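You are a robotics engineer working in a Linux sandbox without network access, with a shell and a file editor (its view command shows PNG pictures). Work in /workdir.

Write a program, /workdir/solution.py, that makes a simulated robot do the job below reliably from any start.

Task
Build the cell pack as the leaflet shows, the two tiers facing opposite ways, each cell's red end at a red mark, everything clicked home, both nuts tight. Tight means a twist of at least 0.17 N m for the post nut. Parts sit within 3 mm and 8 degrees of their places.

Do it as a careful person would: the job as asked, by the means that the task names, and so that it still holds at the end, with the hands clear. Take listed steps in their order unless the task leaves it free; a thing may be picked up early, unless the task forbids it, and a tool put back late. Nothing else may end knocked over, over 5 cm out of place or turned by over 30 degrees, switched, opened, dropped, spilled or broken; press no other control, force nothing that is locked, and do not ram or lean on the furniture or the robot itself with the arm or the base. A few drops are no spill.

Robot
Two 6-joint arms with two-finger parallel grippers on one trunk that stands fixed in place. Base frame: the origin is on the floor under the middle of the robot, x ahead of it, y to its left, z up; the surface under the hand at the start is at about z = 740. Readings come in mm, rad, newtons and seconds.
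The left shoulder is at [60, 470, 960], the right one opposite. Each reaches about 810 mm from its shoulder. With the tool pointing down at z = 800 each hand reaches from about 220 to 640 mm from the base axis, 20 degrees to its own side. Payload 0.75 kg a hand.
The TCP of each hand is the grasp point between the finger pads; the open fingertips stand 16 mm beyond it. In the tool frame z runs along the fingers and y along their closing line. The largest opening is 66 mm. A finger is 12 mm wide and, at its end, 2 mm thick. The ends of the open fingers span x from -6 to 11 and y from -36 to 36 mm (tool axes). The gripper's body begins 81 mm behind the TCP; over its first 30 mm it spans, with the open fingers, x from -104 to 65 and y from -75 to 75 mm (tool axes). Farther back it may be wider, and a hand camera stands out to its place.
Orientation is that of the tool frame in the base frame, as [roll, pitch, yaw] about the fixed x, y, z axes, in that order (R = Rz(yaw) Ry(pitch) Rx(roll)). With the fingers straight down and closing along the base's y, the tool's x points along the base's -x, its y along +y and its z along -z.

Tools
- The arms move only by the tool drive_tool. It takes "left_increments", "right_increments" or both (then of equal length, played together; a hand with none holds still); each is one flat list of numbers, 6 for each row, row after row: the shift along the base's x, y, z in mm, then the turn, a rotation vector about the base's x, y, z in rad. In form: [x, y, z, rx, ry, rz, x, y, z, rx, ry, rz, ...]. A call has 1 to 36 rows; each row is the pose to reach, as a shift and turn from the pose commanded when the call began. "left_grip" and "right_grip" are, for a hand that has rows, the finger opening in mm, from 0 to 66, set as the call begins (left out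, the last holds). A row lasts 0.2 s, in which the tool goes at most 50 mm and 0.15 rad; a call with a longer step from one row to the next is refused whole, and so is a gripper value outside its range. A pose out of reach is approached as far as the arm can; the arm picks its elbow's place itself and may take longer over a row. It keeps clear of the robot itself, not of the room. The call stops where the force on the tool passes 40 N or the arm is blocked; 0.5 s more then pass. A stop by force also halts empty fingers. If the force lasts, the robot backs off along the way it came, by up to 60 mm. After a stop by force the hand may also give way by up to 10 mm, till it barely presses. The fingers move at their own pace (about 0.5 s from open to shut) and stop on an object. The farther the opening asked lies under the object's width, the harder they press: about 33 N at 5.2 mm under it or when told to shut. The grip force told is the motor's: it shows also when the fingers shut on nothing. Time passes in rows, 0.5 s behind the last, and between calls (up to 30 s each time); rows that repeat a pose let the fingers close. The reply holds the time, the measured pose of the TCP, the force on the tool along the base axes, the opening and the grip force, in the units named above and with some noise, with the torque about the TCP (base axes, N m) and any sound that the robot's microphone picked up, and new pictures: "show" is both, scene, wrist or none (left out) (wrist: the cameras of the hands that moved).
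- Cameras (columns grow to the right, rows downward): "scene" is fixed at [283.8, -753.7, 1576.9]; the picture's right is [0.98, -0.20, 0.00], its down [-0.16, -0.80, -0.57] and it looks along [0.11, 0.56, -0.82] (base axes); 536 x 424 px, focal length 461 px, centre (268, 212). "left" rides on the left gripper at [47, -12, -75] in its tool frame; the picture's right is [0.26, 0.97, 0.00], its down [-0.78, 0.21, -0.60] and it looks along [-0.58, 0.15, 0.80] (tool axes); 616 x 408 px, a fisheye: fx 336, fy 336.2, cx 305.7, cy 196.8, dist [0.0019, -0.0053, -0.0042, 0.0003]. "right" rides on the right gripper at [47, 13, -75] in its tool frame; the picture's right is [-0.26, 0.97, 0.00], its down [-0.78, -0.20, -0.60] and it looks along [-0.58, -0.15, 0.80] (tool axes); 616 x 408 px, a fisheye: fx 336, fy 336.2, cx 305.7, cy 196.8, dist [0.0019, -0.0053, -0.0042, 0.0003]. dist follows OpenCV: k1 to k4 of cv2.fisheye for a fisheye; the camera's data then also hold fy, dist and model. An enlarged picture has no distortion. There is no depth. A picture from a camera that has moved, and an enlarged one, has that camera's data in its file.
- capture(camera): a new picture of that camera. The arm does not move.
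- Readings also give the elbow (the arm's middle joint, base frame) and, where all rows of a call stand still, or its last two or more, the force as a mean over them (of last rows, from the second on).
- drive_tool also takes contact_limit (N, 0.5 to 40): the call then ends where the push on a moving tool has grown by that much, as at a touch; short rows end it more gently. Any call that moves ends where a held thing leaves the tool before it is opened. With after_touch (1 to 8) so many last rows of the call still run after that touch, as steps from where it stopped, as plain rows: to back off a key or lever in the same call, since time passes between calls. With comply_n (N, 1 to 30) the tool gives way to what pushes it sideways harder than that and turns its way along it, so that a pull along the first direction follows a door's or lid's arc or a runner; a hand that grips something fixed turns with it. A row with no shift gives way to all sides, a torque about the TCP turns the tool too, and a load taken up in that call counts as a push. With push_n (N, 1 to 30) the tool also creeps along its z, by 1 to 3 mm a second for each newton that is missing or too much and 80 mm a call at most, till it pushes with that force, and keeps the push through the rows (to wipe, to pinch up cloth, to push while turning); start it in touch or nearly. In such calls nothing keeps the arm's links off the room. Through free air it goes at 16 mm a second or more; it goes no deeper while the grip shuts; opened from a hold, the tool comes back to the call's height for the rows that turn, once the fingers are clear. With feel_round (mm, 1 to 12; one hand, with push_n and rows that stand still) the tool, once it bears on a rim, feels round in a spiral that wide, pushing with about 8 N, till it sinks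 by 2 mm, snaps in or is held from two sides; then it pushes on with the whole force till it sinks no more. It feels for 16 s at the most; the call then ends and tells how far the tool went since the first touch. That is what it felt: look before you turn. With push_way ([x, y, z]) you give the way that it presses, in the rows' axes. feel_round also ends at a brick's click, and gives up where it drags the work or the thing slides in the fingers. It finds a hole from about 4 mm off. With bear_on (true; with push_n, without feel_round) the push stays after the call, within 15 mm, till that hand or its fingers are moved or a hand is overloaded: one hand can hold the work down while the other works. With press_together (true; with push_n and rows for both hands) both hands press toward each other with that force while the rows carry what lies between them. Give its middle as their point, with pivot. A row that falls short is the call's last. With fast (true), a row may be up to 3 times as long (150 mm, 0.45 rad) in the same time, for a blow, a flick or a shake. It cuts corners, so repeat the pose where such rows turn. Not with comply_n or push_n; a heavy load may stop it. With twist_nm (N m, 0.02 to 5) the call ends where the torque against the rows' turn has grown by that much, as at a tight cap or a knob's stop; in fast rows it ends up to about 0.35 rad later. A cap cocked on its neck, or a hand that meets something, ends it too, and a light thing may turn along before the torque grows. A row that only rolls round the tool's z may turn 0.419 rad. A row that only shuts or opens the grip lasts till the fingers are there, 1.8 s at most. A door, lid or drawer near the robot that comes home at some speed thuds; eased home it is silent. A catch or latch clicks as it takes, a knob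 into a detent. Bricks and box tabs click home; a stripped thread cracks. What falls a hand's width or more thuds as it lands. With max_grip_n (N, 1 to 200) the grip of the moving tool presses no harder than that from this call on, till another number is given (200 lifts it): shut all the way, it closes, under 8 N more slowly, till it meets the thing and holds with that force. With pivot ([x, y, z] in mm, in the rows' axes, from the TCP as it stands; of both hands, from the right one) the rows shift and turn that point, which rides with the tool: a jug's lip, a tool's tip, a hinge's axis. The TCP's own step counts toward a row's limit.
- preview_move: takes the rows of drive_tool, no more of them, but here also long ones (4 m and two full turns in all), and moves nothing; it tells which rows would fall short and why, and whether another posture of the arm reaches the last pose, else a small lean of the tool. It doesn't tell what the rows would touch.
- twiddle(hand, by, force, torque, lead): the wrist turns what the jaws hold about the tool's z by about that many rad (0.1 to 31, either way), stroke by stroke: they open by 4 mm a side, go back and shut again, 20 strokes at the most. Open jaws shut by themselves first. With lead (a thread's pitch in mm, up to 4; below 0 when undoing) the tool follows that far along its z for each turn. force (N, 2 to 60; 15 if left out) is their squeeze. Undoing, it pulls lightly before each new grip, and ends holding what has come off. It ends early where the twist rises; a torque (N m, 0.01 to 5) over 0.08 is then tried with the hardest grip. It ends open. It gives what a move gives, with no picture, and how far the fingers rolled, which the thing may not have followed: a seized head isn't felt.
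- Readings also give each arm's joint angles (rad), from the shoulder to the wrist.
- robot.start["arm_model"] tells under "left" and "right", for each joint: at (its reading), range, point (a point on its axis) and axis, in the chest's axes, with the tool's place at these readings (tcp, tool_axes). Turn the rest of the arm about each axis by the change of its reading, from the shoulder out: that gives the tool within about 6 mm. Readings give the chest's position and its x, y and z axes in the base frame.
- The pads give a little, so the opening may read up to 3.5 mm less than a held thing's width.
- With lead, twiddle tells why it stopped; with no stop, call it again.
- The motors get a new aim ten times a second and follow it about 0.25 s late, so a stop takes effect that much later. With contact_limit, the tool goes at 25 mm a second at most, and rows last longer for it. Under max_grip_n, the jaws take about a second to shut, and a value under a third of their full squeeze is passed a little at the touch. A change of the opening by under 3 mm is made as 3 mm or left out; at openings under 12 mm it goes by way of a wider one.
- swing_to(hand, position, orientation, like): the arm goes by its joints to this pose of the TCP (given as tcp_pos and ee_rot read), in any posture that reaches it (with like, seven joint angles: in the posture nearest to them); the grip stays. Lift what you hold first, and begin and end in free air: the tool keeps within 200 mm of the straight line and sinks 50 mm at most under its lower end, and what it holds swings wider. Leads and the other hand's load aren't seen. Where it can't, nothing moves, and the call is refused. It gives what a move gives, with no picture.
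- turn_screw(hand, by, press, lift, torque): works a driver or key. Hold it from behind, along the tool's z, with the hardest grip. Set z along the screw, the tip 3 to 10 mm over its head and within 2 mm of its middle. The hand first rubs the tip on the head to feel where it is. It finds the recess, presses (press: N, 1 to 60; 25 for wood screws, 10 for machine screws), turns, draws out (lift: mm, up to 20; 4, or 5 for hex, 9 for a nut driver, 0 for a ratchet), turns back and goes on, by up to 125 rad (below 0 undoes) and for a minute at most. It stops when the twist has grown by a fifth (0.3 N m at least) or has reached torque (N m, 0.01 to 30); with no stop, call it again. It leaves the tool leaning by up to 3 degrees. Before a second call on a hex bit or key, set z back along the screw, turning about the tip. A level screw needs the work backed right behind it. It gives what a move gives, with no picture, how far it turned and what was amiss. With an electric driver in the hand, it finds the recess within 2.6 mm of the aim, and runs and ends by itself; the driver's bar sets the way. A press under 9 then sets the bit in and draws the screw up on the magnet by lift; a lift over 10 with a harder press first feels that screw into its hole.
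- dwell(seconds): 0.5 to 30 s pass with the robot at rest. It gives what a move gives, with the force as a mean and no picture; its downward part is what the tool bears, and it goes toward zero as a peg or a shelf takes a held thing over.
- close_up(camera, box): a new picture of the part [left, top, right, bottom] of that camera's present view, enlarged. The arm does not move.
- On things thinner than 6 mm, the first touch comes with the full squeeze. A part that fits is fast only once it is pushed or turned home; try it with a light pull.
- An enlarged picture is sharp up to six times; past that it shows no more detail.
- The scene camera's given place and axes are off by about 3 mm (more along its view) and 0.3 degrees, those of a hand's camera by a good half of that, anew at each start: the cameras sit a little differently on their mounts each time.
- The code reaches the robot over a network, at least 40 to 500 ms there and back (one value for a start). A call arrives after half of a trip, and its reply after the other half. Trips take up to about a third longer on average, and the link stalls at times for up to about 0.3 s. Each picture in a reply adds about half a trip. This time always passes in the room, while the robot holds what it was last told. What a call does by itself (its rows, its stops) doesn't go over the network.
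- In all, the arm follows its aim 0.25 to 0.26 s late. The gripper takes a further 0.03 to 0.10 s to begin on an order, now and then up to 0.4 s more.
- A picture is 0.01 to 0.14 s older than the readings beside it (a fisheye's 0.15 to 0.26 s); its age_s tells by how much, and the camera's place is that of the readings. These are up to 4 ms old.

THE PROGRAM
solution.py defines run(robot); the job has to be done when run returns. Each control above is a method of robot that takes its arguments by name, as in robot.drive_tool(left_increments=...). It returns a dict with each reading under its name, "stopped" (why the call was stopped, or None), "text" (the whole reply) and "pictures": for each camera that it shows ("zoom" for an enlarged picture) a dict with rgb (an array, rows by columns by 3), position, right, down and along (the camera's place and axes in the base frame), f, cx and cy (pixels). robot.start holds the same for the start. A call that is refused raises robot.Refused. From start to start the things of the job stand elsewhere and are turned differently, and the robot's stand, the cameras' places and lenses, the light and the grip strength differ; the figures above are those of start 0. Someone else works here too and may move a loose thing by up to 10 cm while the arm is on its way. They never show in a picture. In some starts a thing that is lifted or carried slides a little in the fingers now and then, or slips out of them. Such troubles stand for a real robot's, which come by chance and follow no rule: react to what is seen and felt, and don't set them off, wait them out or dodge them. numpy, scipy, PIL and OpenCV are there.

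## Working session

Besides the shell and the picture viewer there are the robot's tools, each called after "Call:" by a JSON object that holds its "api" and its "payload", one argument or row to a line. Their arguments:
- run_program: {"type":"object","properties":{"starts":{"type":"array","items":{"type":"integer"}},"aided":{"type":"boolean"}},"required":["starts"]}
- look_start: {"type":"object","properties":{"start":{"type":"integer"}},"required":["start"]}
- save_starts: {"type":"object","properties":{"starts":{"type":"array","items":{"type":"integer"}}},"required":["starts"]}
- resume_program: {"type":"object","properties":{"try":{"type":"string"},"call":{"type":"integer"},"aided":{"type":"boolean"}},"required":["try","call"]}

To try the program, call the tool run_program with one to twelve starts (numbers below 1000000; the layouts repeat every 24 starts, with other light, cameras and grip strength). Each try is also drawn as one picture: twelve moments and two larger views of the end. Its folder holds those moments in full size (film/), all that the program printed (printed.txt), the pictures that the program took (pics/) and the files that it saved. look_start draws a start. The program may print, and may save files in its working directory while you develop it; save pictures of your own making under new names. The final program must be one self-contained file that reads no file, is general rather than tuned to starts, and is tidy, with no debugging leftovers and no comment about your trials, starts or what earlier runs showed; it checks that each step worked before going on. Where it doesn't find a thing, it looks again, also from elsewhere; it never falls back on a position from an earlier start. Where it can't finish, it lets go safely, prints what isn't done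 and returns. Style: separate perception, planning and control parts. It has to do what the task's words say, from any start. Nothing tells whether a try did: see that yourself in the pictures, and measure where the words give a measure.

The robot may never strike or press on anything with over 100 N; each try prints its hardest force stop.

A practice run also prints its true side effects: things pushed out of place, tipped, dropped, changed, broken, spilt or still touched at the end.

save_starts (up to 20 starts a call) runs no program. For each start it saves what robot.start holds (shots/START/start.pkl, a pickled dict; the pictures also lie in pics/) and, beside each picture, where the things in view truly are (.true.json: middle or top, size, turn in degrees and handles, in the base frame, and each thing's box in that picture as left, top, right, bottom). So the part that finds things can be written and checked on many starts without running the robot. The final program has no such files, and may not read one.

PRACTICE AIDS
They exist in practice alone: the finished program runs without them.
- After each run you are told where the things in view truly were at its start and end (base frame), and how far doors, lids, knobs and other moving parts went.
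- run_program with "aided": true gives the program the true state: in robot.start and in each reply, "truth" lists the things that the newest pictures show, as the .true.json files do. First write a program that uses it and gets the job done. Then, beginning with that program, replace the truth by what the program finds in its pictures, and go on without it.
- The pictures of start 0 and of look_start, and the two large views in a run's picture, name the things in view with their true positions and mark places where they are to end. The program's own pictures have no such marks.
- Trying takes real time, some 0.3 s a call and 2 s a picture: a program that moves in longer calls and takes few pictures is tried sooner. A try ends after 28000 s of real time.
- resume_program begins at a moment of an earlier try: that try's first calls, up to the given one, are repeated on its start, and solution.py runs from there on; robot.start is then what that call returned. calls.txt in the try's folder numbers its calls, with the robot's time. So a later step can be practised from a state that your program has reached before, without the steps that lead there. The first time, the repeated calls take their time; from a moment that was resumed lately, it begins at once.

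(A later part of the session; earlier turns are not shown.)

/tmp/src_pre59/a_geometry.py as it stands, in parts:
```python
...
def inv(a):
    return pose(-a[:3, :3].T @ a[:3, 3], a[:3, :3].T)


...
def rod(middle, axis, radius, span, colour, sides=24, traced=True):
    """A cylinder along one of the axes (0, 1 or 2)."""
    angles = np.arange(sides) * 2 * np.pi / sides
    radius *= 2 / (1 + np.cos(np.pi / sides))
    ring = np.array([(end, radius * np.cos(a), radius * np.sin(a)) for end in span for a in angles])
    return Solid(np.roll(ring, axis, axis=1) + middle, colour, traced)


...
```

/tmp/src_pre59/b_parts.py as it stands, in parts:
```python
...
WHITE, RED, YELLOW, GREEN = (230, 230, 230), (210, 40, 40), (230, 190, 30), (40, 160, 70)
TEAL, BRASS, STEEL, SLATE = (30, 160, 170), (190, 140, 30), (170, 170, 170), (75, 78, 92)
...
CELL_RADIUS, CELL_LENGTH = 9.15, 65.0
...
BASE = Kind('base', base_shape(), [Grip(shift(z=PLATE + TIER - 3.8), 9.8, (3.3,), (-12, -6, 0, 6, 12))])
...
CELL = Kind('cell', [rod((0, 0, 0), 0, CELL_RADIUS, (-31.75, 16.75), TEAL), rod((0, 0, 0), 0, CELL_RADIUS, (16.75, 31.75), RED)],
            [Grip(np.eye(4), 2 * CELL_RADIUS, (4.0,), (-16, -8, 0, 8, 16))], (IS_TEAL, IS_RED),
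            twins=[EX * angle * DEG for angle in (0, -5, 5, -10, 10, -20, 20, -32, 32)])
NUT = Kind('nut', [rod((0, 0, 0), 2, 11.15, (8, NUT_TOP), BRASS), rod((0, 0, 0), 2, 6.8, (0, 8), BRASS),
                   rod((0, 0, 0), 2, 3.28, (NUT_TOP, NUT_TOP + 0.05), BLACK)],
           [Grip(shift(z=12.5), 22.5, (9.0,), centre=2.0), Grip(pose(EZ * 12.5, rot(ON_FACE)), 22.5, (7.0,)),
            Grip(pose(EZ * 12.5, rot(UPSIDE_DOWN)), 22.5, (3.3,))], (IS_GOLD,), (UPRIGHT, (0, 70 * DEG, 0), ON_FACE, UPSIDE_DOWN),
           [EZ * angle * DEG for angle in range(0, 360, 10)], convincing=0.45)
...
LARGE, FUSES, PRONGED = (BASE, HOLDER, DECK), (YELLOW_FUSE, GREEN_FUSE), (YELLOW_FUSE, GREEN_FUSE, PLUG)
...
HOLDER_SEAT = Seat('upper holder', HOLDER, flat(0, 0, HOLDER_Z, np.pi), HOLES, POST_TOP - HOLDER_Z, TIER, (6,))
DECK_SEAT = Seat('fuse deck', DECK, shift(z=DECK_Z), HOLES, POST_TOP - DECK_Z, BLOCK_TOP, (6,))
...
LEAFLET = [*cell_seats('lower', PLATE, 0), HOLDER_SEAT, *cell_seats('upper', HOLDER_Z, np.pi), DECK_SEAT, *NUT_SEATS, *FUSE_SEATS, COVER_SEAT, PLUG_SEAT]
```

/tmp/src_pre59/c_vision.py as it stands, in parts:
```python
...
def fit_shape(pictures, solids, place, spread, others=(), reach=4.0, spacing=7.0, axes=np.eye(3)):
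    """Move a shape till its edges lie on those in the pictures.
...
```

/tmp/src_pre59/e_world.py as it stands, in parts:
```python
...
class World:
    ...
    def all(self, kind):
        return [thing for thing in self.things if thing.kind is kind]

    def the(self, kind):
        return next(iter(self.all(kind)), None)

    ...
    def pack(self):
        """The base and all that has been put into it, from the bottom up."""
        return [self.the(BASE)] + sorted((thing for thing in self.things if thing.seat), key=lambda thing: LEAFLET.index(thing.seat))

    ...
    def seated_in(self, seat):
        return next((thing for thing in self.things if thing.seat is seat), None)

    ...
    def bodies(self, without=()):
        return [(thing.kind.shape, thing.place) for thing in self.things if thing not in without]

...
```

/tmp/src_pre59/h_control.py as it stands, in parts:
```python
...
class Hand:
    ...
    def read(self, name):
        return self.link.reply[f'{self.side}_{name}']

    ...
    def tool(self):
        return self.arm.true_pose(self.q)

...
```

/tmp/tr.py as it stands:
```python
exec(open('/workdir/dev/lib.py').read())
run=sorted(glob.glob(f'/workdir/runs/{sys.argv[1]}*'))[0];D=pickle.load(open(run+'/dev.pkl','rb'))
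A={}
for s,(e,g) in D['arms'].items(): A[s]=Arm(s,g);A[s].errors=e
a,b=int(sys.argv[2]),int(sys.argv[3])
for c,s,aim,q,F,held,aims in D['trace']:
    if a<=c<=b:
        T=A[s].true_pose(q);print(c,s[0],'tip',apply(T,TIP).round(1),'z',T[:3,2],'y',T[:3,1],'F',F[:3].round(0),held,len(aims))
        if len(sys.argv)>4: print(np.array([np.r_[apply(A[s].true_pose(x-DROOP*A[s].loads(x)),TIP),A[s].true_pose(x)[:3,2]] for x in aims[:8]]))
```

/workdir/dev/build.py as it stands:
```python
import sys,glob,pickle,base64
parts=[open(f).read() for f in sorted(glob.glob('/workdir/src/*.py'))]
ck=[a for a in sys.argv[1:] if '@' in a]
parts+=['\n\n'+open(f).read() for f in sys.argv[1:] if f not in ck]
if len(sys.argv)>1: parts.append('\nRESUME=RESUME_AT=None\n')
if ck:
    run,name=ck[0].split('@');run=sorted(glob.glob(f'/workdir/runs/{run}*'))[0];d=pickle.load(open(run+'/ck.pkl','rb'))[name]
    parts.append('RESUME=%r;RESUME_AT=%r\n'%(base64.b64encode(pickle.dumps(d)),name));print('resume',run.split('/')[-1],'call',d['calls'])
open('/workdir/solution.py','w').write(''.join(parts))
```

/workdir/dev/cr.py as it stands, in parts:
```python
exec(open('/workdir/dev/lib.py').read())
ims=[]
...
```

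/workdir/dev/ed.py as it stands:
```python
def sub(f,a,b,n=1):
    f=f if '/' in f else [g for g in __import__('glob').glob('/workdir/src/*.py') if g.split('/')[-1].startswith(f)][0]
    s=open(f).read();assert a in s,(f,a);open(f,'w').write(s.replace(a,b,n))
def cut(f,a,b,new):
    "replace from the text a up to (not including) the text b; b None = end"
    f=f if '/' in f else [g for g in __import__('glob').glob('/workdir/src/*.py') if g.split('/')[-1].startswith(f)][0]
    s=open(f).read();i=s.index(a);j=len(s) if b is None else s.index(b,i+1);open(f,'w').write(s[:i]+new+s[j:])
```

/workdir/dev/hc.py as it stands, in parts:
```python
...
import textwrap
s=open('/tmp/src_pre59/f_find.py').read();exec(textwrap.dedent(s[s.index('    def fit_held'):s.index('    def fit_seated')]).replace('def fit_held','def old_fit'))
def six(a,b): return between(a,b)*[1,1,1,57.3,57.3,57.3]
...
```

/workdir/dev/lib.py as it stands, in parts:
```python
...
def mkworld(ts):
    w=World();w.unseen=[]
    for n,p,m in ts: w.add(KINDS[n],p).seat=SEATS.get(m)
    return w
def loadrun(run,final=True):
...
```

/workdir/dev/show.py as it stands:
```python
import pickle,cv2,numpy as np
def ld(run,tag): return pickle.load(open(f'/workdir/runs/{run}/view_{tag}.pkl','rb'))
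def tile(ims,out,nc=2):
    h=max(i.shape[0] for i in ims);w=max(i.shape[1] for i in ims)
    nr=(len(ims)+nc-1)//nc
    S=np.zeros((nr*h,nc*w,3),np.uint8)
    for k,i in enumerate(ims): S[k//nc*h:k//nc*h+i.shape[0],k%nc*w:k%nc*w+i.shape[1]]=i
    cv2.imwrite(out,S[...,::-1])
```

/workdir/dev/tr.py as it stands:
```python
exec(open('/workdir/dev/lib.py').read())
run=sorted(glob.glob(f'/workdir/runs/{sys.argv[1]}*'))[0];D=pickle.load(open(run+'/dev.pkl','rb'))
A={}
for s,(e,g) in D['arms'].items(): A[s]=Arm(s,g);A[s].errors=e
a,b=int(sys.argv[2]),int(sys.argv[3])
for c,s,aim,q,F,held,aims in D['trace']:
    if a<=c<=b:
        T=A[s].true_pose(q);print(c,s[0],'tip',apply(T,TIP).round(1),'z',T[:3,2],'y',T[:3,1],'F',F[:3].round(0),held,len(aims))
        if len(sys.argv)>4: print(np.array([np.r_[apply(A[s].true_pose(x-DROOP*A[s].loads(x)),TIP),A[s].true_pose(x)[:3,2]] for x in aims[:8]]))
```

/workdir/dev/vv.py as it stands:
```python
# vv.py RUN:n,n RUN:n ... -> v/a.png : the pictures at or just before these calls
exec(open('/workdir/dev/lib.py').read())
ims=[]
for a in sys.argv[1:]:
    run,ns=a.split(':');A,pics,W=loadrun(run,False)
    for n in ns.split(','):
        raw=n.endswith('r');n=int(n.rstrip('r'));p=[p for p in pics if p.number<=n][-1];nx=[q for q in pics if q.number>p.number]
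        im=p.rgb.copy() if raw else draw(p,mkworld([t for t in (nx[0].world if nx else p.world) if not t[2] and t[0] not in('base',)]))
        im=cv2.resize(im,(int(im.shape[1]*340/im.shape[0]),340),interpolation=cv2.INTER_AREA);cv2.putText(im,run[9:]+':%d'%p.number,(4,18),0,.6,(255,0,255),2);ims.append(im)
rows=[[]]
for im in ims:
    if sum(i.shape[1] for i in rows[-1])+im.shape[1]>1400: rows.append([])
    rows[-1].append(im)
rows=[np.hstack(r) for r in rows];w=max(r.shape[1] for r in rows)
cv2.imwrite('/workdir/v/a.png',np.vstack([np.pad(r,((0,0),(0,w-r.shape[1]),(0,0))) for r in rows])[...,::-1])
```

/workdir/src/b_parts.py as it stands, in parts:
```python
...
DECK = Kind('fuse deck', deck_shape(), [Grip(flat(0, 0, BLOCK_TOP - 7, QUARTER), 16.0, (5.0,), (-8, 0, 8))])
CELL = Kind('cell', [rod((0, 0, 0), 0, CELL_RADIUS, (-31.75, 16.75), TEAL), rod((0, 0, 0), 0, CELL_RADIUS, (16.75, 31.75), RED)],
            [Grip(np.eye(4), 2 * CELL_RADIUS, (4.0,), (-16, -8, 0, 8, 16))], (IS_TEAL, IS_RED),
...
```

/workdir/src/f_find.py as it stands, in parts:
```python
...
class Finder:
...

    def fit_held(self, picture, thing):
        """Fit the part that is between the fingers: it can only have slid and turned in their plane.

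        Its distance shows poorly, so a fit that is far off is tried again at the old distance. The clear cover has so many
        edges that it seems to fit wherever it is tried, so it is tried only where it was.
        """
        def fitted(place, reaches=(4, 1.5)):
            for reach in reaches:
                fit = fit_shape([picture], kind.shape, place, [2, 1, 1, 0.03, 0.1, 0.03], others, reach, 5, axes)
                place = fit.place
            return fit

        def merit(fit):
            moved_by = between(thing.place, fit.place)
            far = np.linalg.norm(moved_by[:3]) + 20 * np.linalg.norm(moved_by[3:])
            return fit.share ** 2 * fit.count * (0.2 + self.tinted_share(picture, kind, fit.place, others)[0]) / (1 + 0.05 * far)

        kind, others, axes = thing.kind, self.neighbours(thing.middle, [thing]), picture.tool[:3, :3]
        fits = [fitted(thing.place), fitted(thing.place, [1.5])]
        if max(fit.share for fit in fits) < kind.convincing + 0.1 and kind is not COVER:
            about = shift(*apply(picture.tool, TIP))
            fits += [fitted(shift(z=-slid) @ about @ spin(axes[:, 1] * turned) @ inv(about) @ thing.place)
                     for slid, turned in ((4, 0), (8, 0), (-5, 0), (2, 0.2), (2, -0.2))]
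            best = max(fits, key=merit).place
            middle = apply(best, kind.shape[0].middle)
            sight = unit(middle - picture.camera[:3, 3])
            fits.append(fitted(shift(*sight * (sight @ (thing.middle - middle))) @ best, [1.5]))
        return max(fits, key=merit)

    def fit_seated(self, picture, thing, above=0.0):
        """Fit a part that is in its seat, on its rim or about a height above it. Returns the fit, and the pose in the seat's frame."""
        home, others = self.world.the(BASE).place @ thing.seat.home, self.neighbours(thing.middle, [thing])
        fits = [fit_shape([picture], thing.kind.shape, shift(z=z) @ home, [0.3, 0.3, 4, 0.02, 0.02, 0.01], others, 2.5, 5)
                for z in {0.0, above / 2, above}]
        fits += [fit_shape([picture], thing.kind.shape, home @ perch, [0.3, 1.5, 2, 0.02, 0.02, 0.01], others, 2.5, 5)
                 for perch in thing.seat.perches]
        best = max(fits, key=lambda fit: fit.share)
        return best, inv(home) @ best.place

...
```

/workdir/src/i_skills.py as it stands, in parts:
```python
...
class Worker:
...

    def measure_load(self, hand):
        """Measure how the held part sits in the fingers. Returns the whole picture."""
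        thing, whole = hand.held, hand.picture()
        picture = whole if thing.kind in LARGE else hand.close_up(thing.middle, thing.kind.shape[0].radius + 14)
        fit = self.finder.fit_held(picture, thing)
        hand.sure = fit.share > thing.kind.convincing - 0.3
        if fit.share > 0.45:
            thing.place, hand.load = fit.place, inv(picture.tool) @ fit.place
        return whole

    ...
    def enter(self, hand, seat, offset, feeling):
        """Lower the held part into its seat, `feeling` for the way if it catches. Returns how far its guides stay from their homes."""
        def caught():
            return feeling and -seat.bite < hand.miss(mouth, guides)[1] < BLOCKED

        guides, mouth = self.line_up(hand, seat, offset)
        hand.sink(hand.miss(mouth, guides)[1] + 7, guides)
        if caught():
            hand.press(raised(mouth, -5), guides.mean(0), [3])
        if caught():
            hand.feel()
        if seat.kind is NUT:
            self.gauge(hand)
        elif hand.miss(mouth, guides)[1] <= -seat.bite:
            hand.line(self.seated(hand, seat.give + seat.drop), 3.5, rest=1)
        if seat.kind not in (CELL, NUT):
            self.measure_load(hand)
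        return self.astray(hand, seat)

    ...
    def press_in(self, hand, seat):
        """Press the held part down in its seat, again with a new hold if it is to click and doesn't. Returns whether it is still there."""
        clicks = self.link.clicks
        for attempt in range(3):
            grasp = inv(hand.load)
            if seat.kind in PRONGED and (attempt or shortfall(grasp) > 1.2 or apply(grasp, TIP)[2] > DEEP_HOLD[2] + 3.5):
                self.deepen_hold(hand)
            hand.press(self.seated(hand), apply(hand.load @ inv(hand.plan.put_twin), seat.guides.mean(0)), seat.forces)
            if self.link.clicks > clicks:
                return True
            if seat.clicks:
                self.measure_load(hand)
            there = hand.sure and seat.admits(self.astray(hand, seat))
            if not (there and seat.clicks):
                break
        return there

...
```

```bash
cd /workdir; cat > /tmp/e3.py <<'E'
exec(open('/workdir/dev/ed.py').read())
s=open('/tmp/src_pre59/f_find.py').read()
cut('f','''    def fit_held(self, picture, thing):''','''    def fit_seated(''',s[s.index('    def fit_held'):s.index('    def fit_seated')])
sub('f','''    def fit_held(self, picture, thing):
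        """Fit the part that is between the fingers: it can only have slid and turned in their plane.
''','''    def fit_held(self, picture, thing, pressed):
        """Fit the part that is between the fingers: it can only have slid and turned in their plane, and risen only if `pressed`.
''')
sub('f','''((4, 0), (8, 0), (-5, 0), (2, 0.2), (2, -0.2))]''','''[(4, 0), (8, 0), (2, 0.2), (2, -0.2)] + pressed * [(-5, 0)]]''')
sub('i','''    def measure_load(self, hand):''','''    def measure_load(self, hand, pressed=False):''')
sub('i','''self.finder.fit_held(picture, thing)''','''self.finder.fit_held(picture, thing, pressed)''')
sub('i','''        if seat.kind not in (CELL, NUT):
            self.measure_load(hand)''','''        if seat.kind not in (CELL, NUT):
            self.measure_load(hand, pressed=True)''')
sub('i','''            if seat.clicks:
                self.measure_load(hand)''','''            if seat.clicks:
                self.measure_load(hand, pressed=True)''')
E
python3 /tmp/e3.py; grep -n "measure_load" src/*.py
f=runs/058_start125/log.txt; sed -n 305,335p $f | cut -c1-160; echo; f=runs/058_start131/log.txt; sed -n 203,240p $f | cut -c1-160; echo;  sed -n 45,62p runs/058_start126/log.txt | cut -c1-160
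```

```text
src/i_skills.py:295:    def measure_load(self, hand, pressed=False):
src/i_skills.py:309:        picture, points = self.measure_load(hand), apply(plan.goal, thing.kind.skin)
src/i_skills.py:387:        self.measure_load(hand)
src/i_skills.py:428:            self.measure_load(hand, pressed=True)
src/i_skills.py:443:        self.measure_load(hand)
src/i_skills.py:456:                self.measure_load(hand, pressed=True)
 1424 c812   seated fuse deck 0.89 458 [ 0.04 -0.04  0.02  0.    0.16  0.08]
 1424 c812 == checkpoint fuse deck
 1424 c812 approach r nut(356 -109 762 y-0 e19) cost 0.54 tilts 21 23 w 22.50 34.50 to [294. 120. 740.]
 1435 c817   measure nut 0.65 145 [-0.34  0.27  1.13  1.82 -0.31 -1.35]
 1435 c817   seen [-1.24  0.66  1.24  2.2  -0.4  -1.35] ok
 1442 c820   grasp miss [ 1.26 -0.3   0.75  0.02 -0.27  0.1 ] gap 22.80 32.90
 1460 c827   held 0.49 74 [ 0.12  0.26 -0.68 -0.05 -0.98  0.04]
 1465 c829   sink 11.27 [-0.18 -0.63 -3.31] F [-6.1, -14.5, 10.3]
 1466 c830   let go nut 22.80
 1467 c831   released nut(294 120 754 y0 e17) in pack [-147.2   152.88   -8.01   -0.25    0.53   -1.19] gap 34.80
 1470 c833 approach l nut(294 120 754 y0 e17) cost 0.00 tilts 0 0 w 22.50 34.50 to left nut
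 1482 c839   measure nut 0.57 134 [-0.25 -0.7  -0.16 -4.27  1.09  0.89]
 1482 c839   seen [-0.89 -3.   -0.17 -0.86  0.21  0.87] ok
 1489 c843   grasp miss [ 0.06  0.05 -0.77 -0.13 -0.12 -0.02] gap 22.80 32.50
 1499 c849   held 0.81 178 [-0.55  0.05  1.38  0.36 -1.48  0.37]
 1500 c850   pack False [0. 0. 0. 0. 0. 0.] [443.89 -30.   750.79]
 1500 c850   pack False [0. 0. 0. 0. 0. 0.] [443.89 -30.   750.79]
 1500 c850   pack False [0. 0. 0. 0. 0. 0.] [443.89 -30.   750.79]
 1500 c850 FAILED the pack does not show clearly
 1515 c857   held 0.60 139 [-0.    0.01  0.09  0.12  0.25  0.19]
 1520 c859   sink 8.91 [-0.4   0.48 -2.87] F [-6.9, 4.6, 11.5]
 1520 c860   let go nut 22.80
 1522 c861   released nut(448 182 763 y-0 e26) in pack [  8.35 212.24  -0.12   0.52   0.87  -1.43] gap 34.80
 1537 c868   pack True [-0.34  0.18 -0.14  0.23  0.01  0.14] [443.55 -29.82 750.65]
 1537 c868 approach l nut(448 182 763 y-0 e26) cost 0.00 tilts 1 0 w 22.50 34.50 to left nut
 1548 c874   measure nut 0.75 206 [-0.17  0.34  0.38  0.04  0.21  0.22]
 1548 c874   seen [ 0.19  0.5   0.51 -0.41 -0.74  0.21] ok
 1554 c877   grasp miss [-0.56  0.61 -1.75  0.23  0.02 -0.12] gap 22.00 32.90
 1565 c883   held 0.80 170 [-0.1   0.12  0.12  0.07  0.11  0.01]
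 1566 c884   pack True [-0.55 -0.69 -0.12 -0.11  0.08 -0.06] [443.   -30.51 750.53]
 1570 c887   held 0.81 171 [-0.03 -0.01  0.07 -0.01 -0.07  0.04]

  887 c513   seen [ 0.86  0.6   0.96  1.23 11.43  0.66] ok
  893 c517   grasp miss [ 3.31 -1.16  2.8  -0.28 -0.52  0.11] gap 16.80 33.10
  912 c525   held 0.93 173 [-1.4  -0.01  1.48 -0.17  0.54 -0.28]
  913 c526   pack True [-0.23  0.83  0.11 -0.   -0.12  0.02] [507.96   8.29 750.42]
  915 c527   align 1.13 -> 1.13 in 0, above 7.1
  917 c528   sink 14.15 [ -0.98   1.41 -11.99] F [-1.1, 0.8, 4.3]
  918 c529   enter upper cell 5 [0. 0.] [13.82 13.83] aside 0.7 
  918 c529   let go cell 16.80
  919 c530   released cell(515 55 806 y-180 e90) in pack [ -0.4   46.92  55.77   0.    -0.06 179.71] gap 21.40
  924 c534   align 1.33 -> 0.26 in 1, above 4.0
  926 c535   sink 6.01 [-2.22  0.69 -5.58] F [-14.1, 14.6, 2.5]
  933 c539 STOPPED drive_tool stopped in row 5 (left hand): the force on the tool passed its limit at 40 N (the readings are from after the 
  934 c540   press 21 [ 0.66 -1.58 12.58] from [-1.33 -0.18 10.93] tilt15 [-6.  8.  1.]
  946 c547   unsteady 2
  946 c548   pack True [ 0.04 -0.7   0.51 -0.22 -0.11 -0.22] [508.     7.59 750.93]
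  946 c549   seated cell 0.27 68 [-0.22 -0.47 14.56  0.05 -0.49 -0.59]
  953 c553   pack True [-0.15  0.11 -0.33  0.17  0.26  0.  ] [507.85   7.7  750.6 ]
  953 c554   seated cell 0.19 47 [-0.09 -0.06  6.1   0.01 -0.27  0.12]
  962 c558   pack True [-0.13  0.33 -0.32 -0.16 -0.26 -0.04] [507.72   8.03 750.28]
  962 c559   seated cell 0.19 32 [-0.04  0.05  3.09  0.    0.64  0.04]
  962 c559 FAILED the cell does not sit in its place
  971 c565   pack True [-0.22 -0.03 -0.19  0.07 -0.21  0.16] [507.5    8.   750.09]
  971 c565 approach l cell(515 55 802 y-180 e90) cost 1.37 tilts 15 15 w 18.30 30.30 to upper cell 5
  980 c570   measure cell 0.94 209 [-0.28 -0.12  0.3   0.2   2.43 -0.23]
  980 c570   seen [ 0.79 -0.21 -0.12 -3.23 12.43  0.42] ok
  986 c573   grasp miss [-0.48  0.31 -2.38 -0.04  0.28 -0.17] gap 16.80 32.50
  992 c579   held 0.80 145 [ 0.4   0.08 -0.71 -0.14 -1.89  0.22]
  993 c580   pack True [ 0.13  0.    0.21  0.14  0.41 -0.14] [507.63   8.   750.3 ]
  996 c582   align 1.64 -> 0.49 in 1, above 6.4
  998 c583   sink 13.36 [ -1.68   2.88 -12.91] F [-0.3, 0.6, 4.1]
 1000 c584   enter upper cell 5 [0. 0.] [12.48 12.88] aside 1.1 
 1000 c584   let go cell 16.80
 1001 c585   released cell(515 56 805 y-180 e90) in pack [ -0.54  47.5   54.63   0.56  -0.58 179.99] gap 21.80
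 1005 c588   align 1.01 -> 1.01 in 0, above 6.8
 1006 c589   sink 8.76 [-1.4   1.13 -9.95] F [-5.4, 5.2, 3.0]
 1010 c591   text ['heard: snap']
 1011 c592   press 11 [-1.08  0.17  0.45] from [-1.29  0.1   9.31] tilt15 [-4.  5. 14.]
 1013 c594 == checkpoint upper cell 5

  364 c182   seen [-0.3  -0.59 -0.3  -0.18  0.02 -0.07] ok
  375 c187   grasp miss [ 1.19 -0.16  3.31 -0.1  -0.13 -0.28] gap 9.80 32.80
  386 c192   let go base 9.80
  386 c193   released base(472 18 759 y-2 e0) in pack [0. 0. 0. 0. 0. 0.] gap 21.80
  390 c196   pack False [0. 0. 0. 0. 0. 0.] [471.51  18.02 750.51]
  390 c196   pack True [ 7.7  -0.23 -1.03 -0.02 -0.77  0.12] [479.21  17.79 749.48]
  390 c196 approach l base(479 18 758 y-1 e0) cost 0.73 tilts 22 23 w 9.80 21.80 to [475.   6. 750.]
  396 c199   seen [-0.08  0.03 -0.08 -0.04  0.1  -0.06] ok
  404 c202   let go base 19.50
  405 c203 FAILED the fingers did not get hold of the base
  405 c203   grasp miss [ 0.16  1.25 -4.55  0.38  0.16  0.18] gap 21.40 0.00
  417 c210   pack True [ 1.12  0.42  0.25  0.15 -0.35 -0.04] [480.25  18.24 749.65]
  417 c210 approach l base(480 18 758 y-2 e0) cost 0.99 tilts 23 23 w 9.80 21.80 to [475.   6. 750.]
  423 c213   seen [-0.04  0.22  0.1   0.01 -0.    0.09] ok
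  432 c218   grasp miss [-0.16 -0.09  0.31  0.12 -0.08  0.08] gap 9.80 33.00
  441 c224   let go base 9.80
  442 c225   released base(472 3 759 y-1 e0) in pack [0. 0. 0. 0. 0. 0.] gap 21.80
  446 c228   pack True [-0.37  0.14 -0.39 -0.08 -0.45  0.77] [471.6    2.81 749.75]
```

```bash
cd /workdir; python3 dev/vv.py 058_start131:526,549,570r 058_start125:850,884 058_start127:297,313r,330; python3 dev/tr.py 058_start131 528 541; python3 dev/tr.py 058_start127 304 323; cat dev/pr.py
```

```text
528 l tip [507.8  55.2 809.1] z [ 0.37  0.01 -0.93] y [ 0.   -1.   -0.01] F [-1.  1.  4.] cell 7
529 l tip [508.3  55.2 807.7] z [ 0.38  0.   -0.93] y [-0.   -1.   -0.01] F [ 16. -16.  -4.] cell 3
530 l tip [508.6  55.7 808.3] z [ 0.38  0.01 -0.93] y [ 0. -1. -0.] F [ 5. -5. -6.] None 1
531 l tip [509.   54.4 831. ] z [ 0.38  0.   -0.92] y [ 0.01 -1.   -0.  ] F [ 2. -2. -7.] None 4
533 l tip [512.2  54.3 819.9] z [ 0.26  0.   -0.96] y [ 0. -1. -0.] F [-15.  15.   1.] None 5
534 l tip [513.4  54.  818.4] z [ 0.27 -0.   -0.96] y [ 0. -1.  0.] F [ 18. -17.  -3.] None 2
535 l tip [511.2  54.6 812.8] z [ 0.26  0.   -0.96] y [ 0. -1. -0.] F [-14.  15.   2.] None 4
536 l tip [511.9  53.7 812.1] z [ 0.27 -0.   -0.96] y [-0. -1.  0.] F [-6.  5. 18.] None 5
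537 l tip [512.   53.9 812. ] z [ 0.27 -0.   -0.96] y [ 0. -1.  0.] F [-3.  2. 23.] None 5
538 l tip [512.  54. 812.] z [ 0.27 -0.   -0.96] y [ 0. -1.  0.] F [-5.  3. 29.] None 5
539 l tip [512.   54.  812.3] z [ 0.27 -0.   -0.96] y [ 0. -1.  0.] F [-6.  8.  1.] None 5
540 l tip [513.1  53.2 814.5] z [ 0.27 -0.01 -0.96] y [ 0.   -1.    0.01] F [ 8. -8. -5.] None 3
541 l tip [517.7  48.7 859.8] z [ 0.29 -0.02 -0.96] y [ 0.   -1.    0.03] F [ 1. -1. -7.] None 5
304 l tip [485.5  75.2 781. ] z [ 0.25  0.08 -0.96] y [-0.02 -1.   -0.09] F [ 0.  1. -0.] cell 3
305 l tip [485.8  74.2 779.3] z [ 0.26  0.08 -0.96] y [-0.02 -1.   -0.08] F [-2.  0.  6.] cell 3
306 l tip [485.4  72.9 779.3] z [ 0.26  0.07 -0.96] y [-0.02 -1.   -0.08] F [ 4. -5.  0.] None 1
307 l tip [486.4  72.8 803.5] z [ 0.26  0.07 -0.96] y [-0.02 -1.   -0.08] F [ 1. -1. -6.] None 4
309 l tip [486.3  72.5 830.9] z [ 0.27  0.06 -0.96] y [-0.02 -1.   -0.07] F [ 2. -2. -7.] None 3
311 l tip [506.   75.1 811.3] z [ 0.38 -0.   -0.92] y [ 0.  1. -0.] F [-1.  0.  3.] None 28
313 l tip [506.3  75.2 811.3] z [ 0.38 -0.   -0.92] y [ 0.  1. -0.] F [ 5. -6. -1.] None 1
314 l tip [501.4  73.8 797.9] z [ 0.38 -0.01 -0.93] y [0.03 1.   0.  ] F [ 2. -1.  4.] None 5
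315 l tip [501.8  72.7 798.2] z [ 0.38 -0.01 -0.92] y [ 0.03  1.   -0.  ] F [-2.  3. -4.] None 2
316 l tip [499.6  74.  789.1] z [ 0.37 -0.   -0.93] y [0.03 1.   0.01] F [-5.  6.  2.] None 5
317 l tip [499.8  73.4 787.2] z [ 0.38 -0.01 -0.92] y [0.03 1.   0.  ] F [-13.  11.  17.] None 5
318 l tip [499.8  73.4 787.2] z [ 0.39 -0.01 -0.92] y [0.03 1.   0.  ] F [ 0. -3. 24.] None 5
319 l tip [499.7  73.7 787.2] z [ 0.38 -0.01 -0.92] y [0.03 1.   0.  ] F [-1. -0. 26.] None 5
320 l tip [499.8  73.6 787. ] z [ 0.39 -0.01 -0.92] y [0.03 1.   0.  ] F [ 2. -2. 32.] None 5
321 l tip [499.8  74.  787. ] z [ 0.38 -0.01 -0.92] y [ 0.03  1.   -0.  ] F [ 7. -9. 34.] None 5
322 l tip [499.6  74.  787.7] z [ 0.39 -0.01 -0.92] y [0.03 1.   0.  ] F [-3.  2.  1.] None 5
323 l tip [501.4  72.1 791. ] z [ 0.39 -0.01 -0.92] y [ 0.03  1.   -0.  ] F [-1.  0. -5.] None 3
import re,sys,glob
name=sys.argv[1];rows=[]
for a in sys.argv[2:]:
  for f in sorted(glob.glob(f'/workdir/runs/{a}*/log.txt')):
    L=open(f).read().split('\n')
    for i,l in enumerate(L):
        if f'enter {name}' in l and '!!' not in l:
            nx=[x for x in L[i+1:i+5] if ' press ' in x or 'heard' in x or 'let go' in x]
            p=[x for x in nx if ' press ' in x]
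            if p: rows.append((int(re.search(r'tilt(\d+)',p[0])[1]),f.split('/')[3][:3]+f.split('/')[3][9:],[x for x in L[:i] if 'approach' in x][-1].split()[3],any('heard' in x for x in nx),l.split('0.00')[-1],p[0].split('press')[1]))
for r in sorted(rows): print(*r)
```

View /workdir/v/a.png

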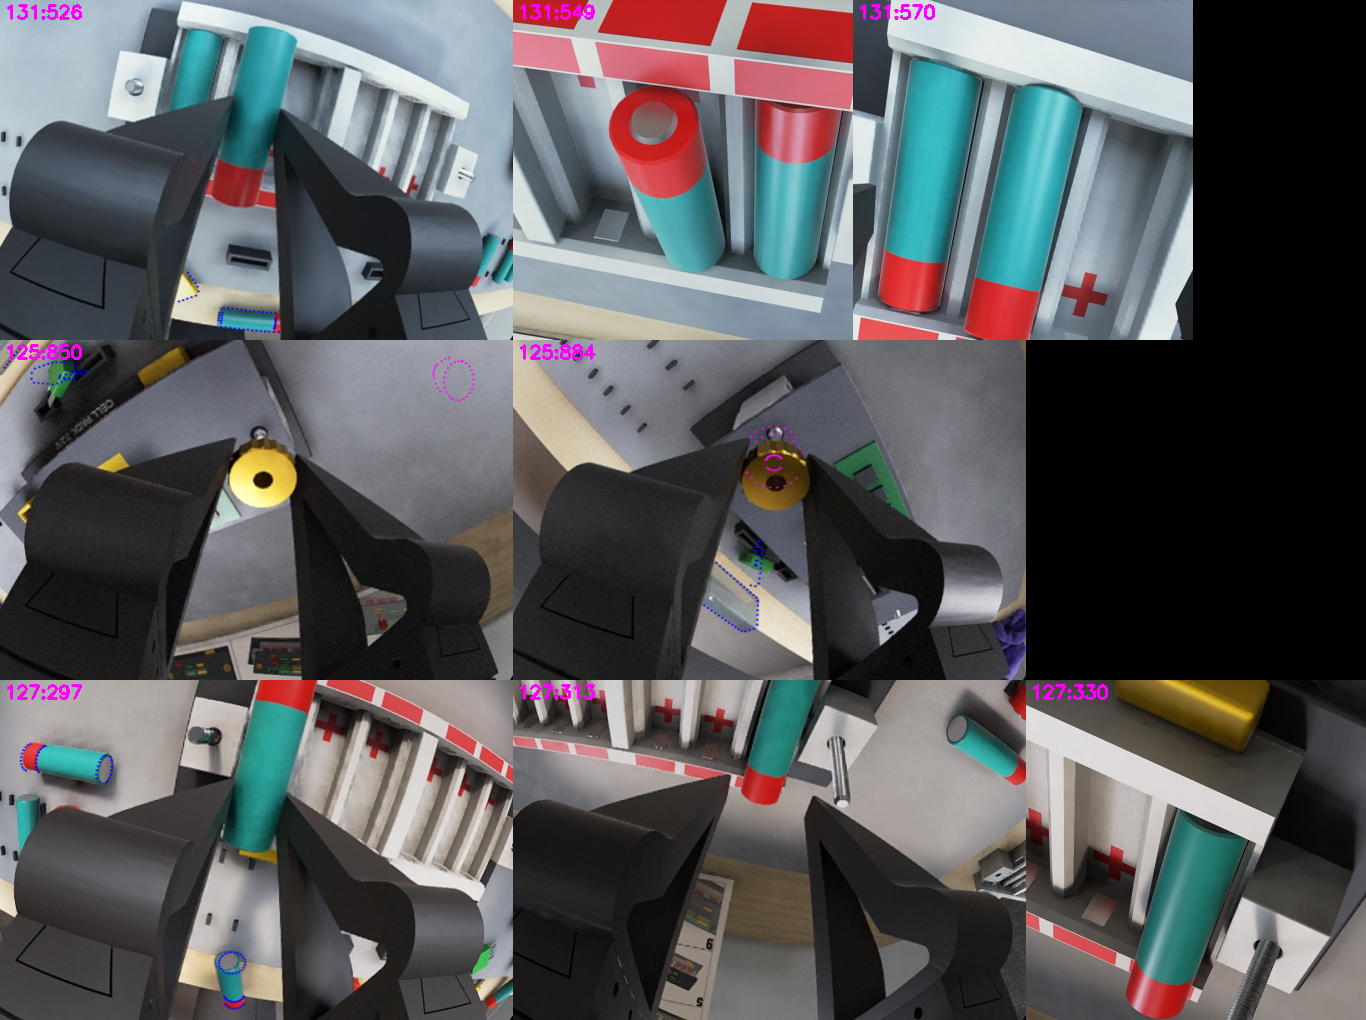

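```bash
cd /workdir; cat > dev/cb.py <<'E'
exec(open('/workdir/dev/lib.py').read())
R={}
for run in ('058_start120','058_start121','058_start124','058_start130','058_start122','058_start126'):
    A,pics,W=loadrun(run,False)
    for p in pics:
        if p.dist is None or not hasattr(p,'world'): continue
        w=mkworld(p.world)
        if not w.the(BASE) or w.seated_in(DECK_SEAT): continue
        cells=[t for t in w.all(CELL) if t.seat and (('upper' in t.seat.name)==bool(w.seated_in(HOLDER_SEAT)))]
        if len(cells)<2 or np.linalg.norm(p.tool[:3,3]-w.the(BASE).middle)>130: continue
        held=[t for t in w.things if not t.seat and t.kind is CELL and np.linalg.norm(t.middle-p.tool[:3,3])<40]
        big=[t for t in w.pack() if t.kind in LARGE];shape=BASE.shape+[s for t in big[1:] for s in t.seat.shape]
        f=fit_shape([p],shape,big[0].place,[2,2,2,.01,.01,.02],w.bodies(without=big),2)
        if f.share<.6: continue
        for t in sorted(cells,key=lambda t:LEAFLET.index(t.seat))[:-1]:
            home=f.place@t.seat.home;g=fit_shape([p],CELL.shape,home,[3,.2,.2,.005,.005,.005],[(shape,f.place)]+[(c.kind.shape,c.place) for c in cells+held if c is not t],2.5,4)
            if g.share>.7 and g.count>40: R.setdefault((t.seat.name[:5],int(np.sign(p.tool[:3,0]@home[:3,0]))),[]).append((inv(home)@g.place)[0,3])
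for k,v in sorted(R.items()): print(k,len(v),np.median(v).round(2),np.quantile(v,[.16,.84]))
E
timeout 500 python3 dev/cb.py; grep -h "enter .* cell" runs/05[0-8]*/log.txt | awk '{print $NF}' | sort | uniq -c | sort -rn | head -3; grep -c "cell does not sit" runs/0[45]*/log.txt | grep -v ":0"
```

```text
('lower', -1) 2 -0.35 [-0.39 -0.3 ]
('lower', 1) 88 -0.34 [-0.39 -0.29]
('upper', -1) 26 -0.37 [-0.45 -0.22]
('upper', 1) 16 -0.23 [-0.41 -0.15]
     53 0.5
     44 0.6
     38 0.9
runs/043_start11/log.txt:1
runs/043_start18/log.txt:1
runs/043_start22/log.txt:1
runs/058_start127/log.txt:1
runs/058_start131/log.txt:1
```

```bash
cd /workdir; cat > /tmp/e4.py <<'E'
exec(open('/workdir/dev/ed.py').read())
sub('b','''(-31.75, 16.75), TEAL), rod((0, 0, 0), 0, CELL_RADIUS, (16.75, 31.75), RED)''','''(-32.4, 16.1), TEAL), rod((0, 0, 0), 0, CELL_RADIUS, (16.1, 31.1), RED)''')
E
python3 /tmp/e4.py; python3 dev/build.py && python3 dev/mock.py 2>&1 | tail -5; python3 dev/build.py dev/hooks.py dev/x6.py; rm -rf /tmp/src_059; cp -r src /tmp/src_059; cat dev/x6.py; df -h /workdir | tail -1
```

```text
Trouble: the fuse deck is not to be seen.
Trouble: the fuse deck is not to be seen.
Trouble: the fuse deck is not to be seen.
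Not done: lower cell 6, lower cell 5, lower cell 1, lower cell 2, lower cell 3, lower cell 4, upper holder, upper cell 6, upper cell 5, upper cell 1, upper cell 2, upper cell 3, upper cell 4, fuse deck, left nut, right nut, yellow fuse, green fuse, cover, plug
mock ok 53 95.30000000000001
SKIP=STOP=None
def run(robot):
    j=restore(robot) if RESUME else Job(robot);w=DEV['W']=j.worker
    steps=[('looked',j.look_around),('near',j.draw_base_near)]+[(s.name,lambda s=s:j.fill(s)) for s in LEAFLET if s.kind is not SKIP]+[('away',j.withdraw)]
    if RESUME: steps=steps[[n for n,f in steps].index(RESUME_AT)+1:]
    try:
        for n,f in steps:
            if not j.persist(f,j.recover,6): j.persist(j.withdraw,j.free_hands,4);raise Failed(n)
            checkpoint(j,n)
            if n==STOP: break
            if n=='looked': log(*[desc(t) for t in w.world.things])
        print('built')
    except Failed as e: print('gave up at',n)
    except Exception: log(traceback.format_exc());print('crash',traceback.format_exc()[-300:])
    finally: dump(w)
/dev/vda        252G   21G   61G  26% /
```

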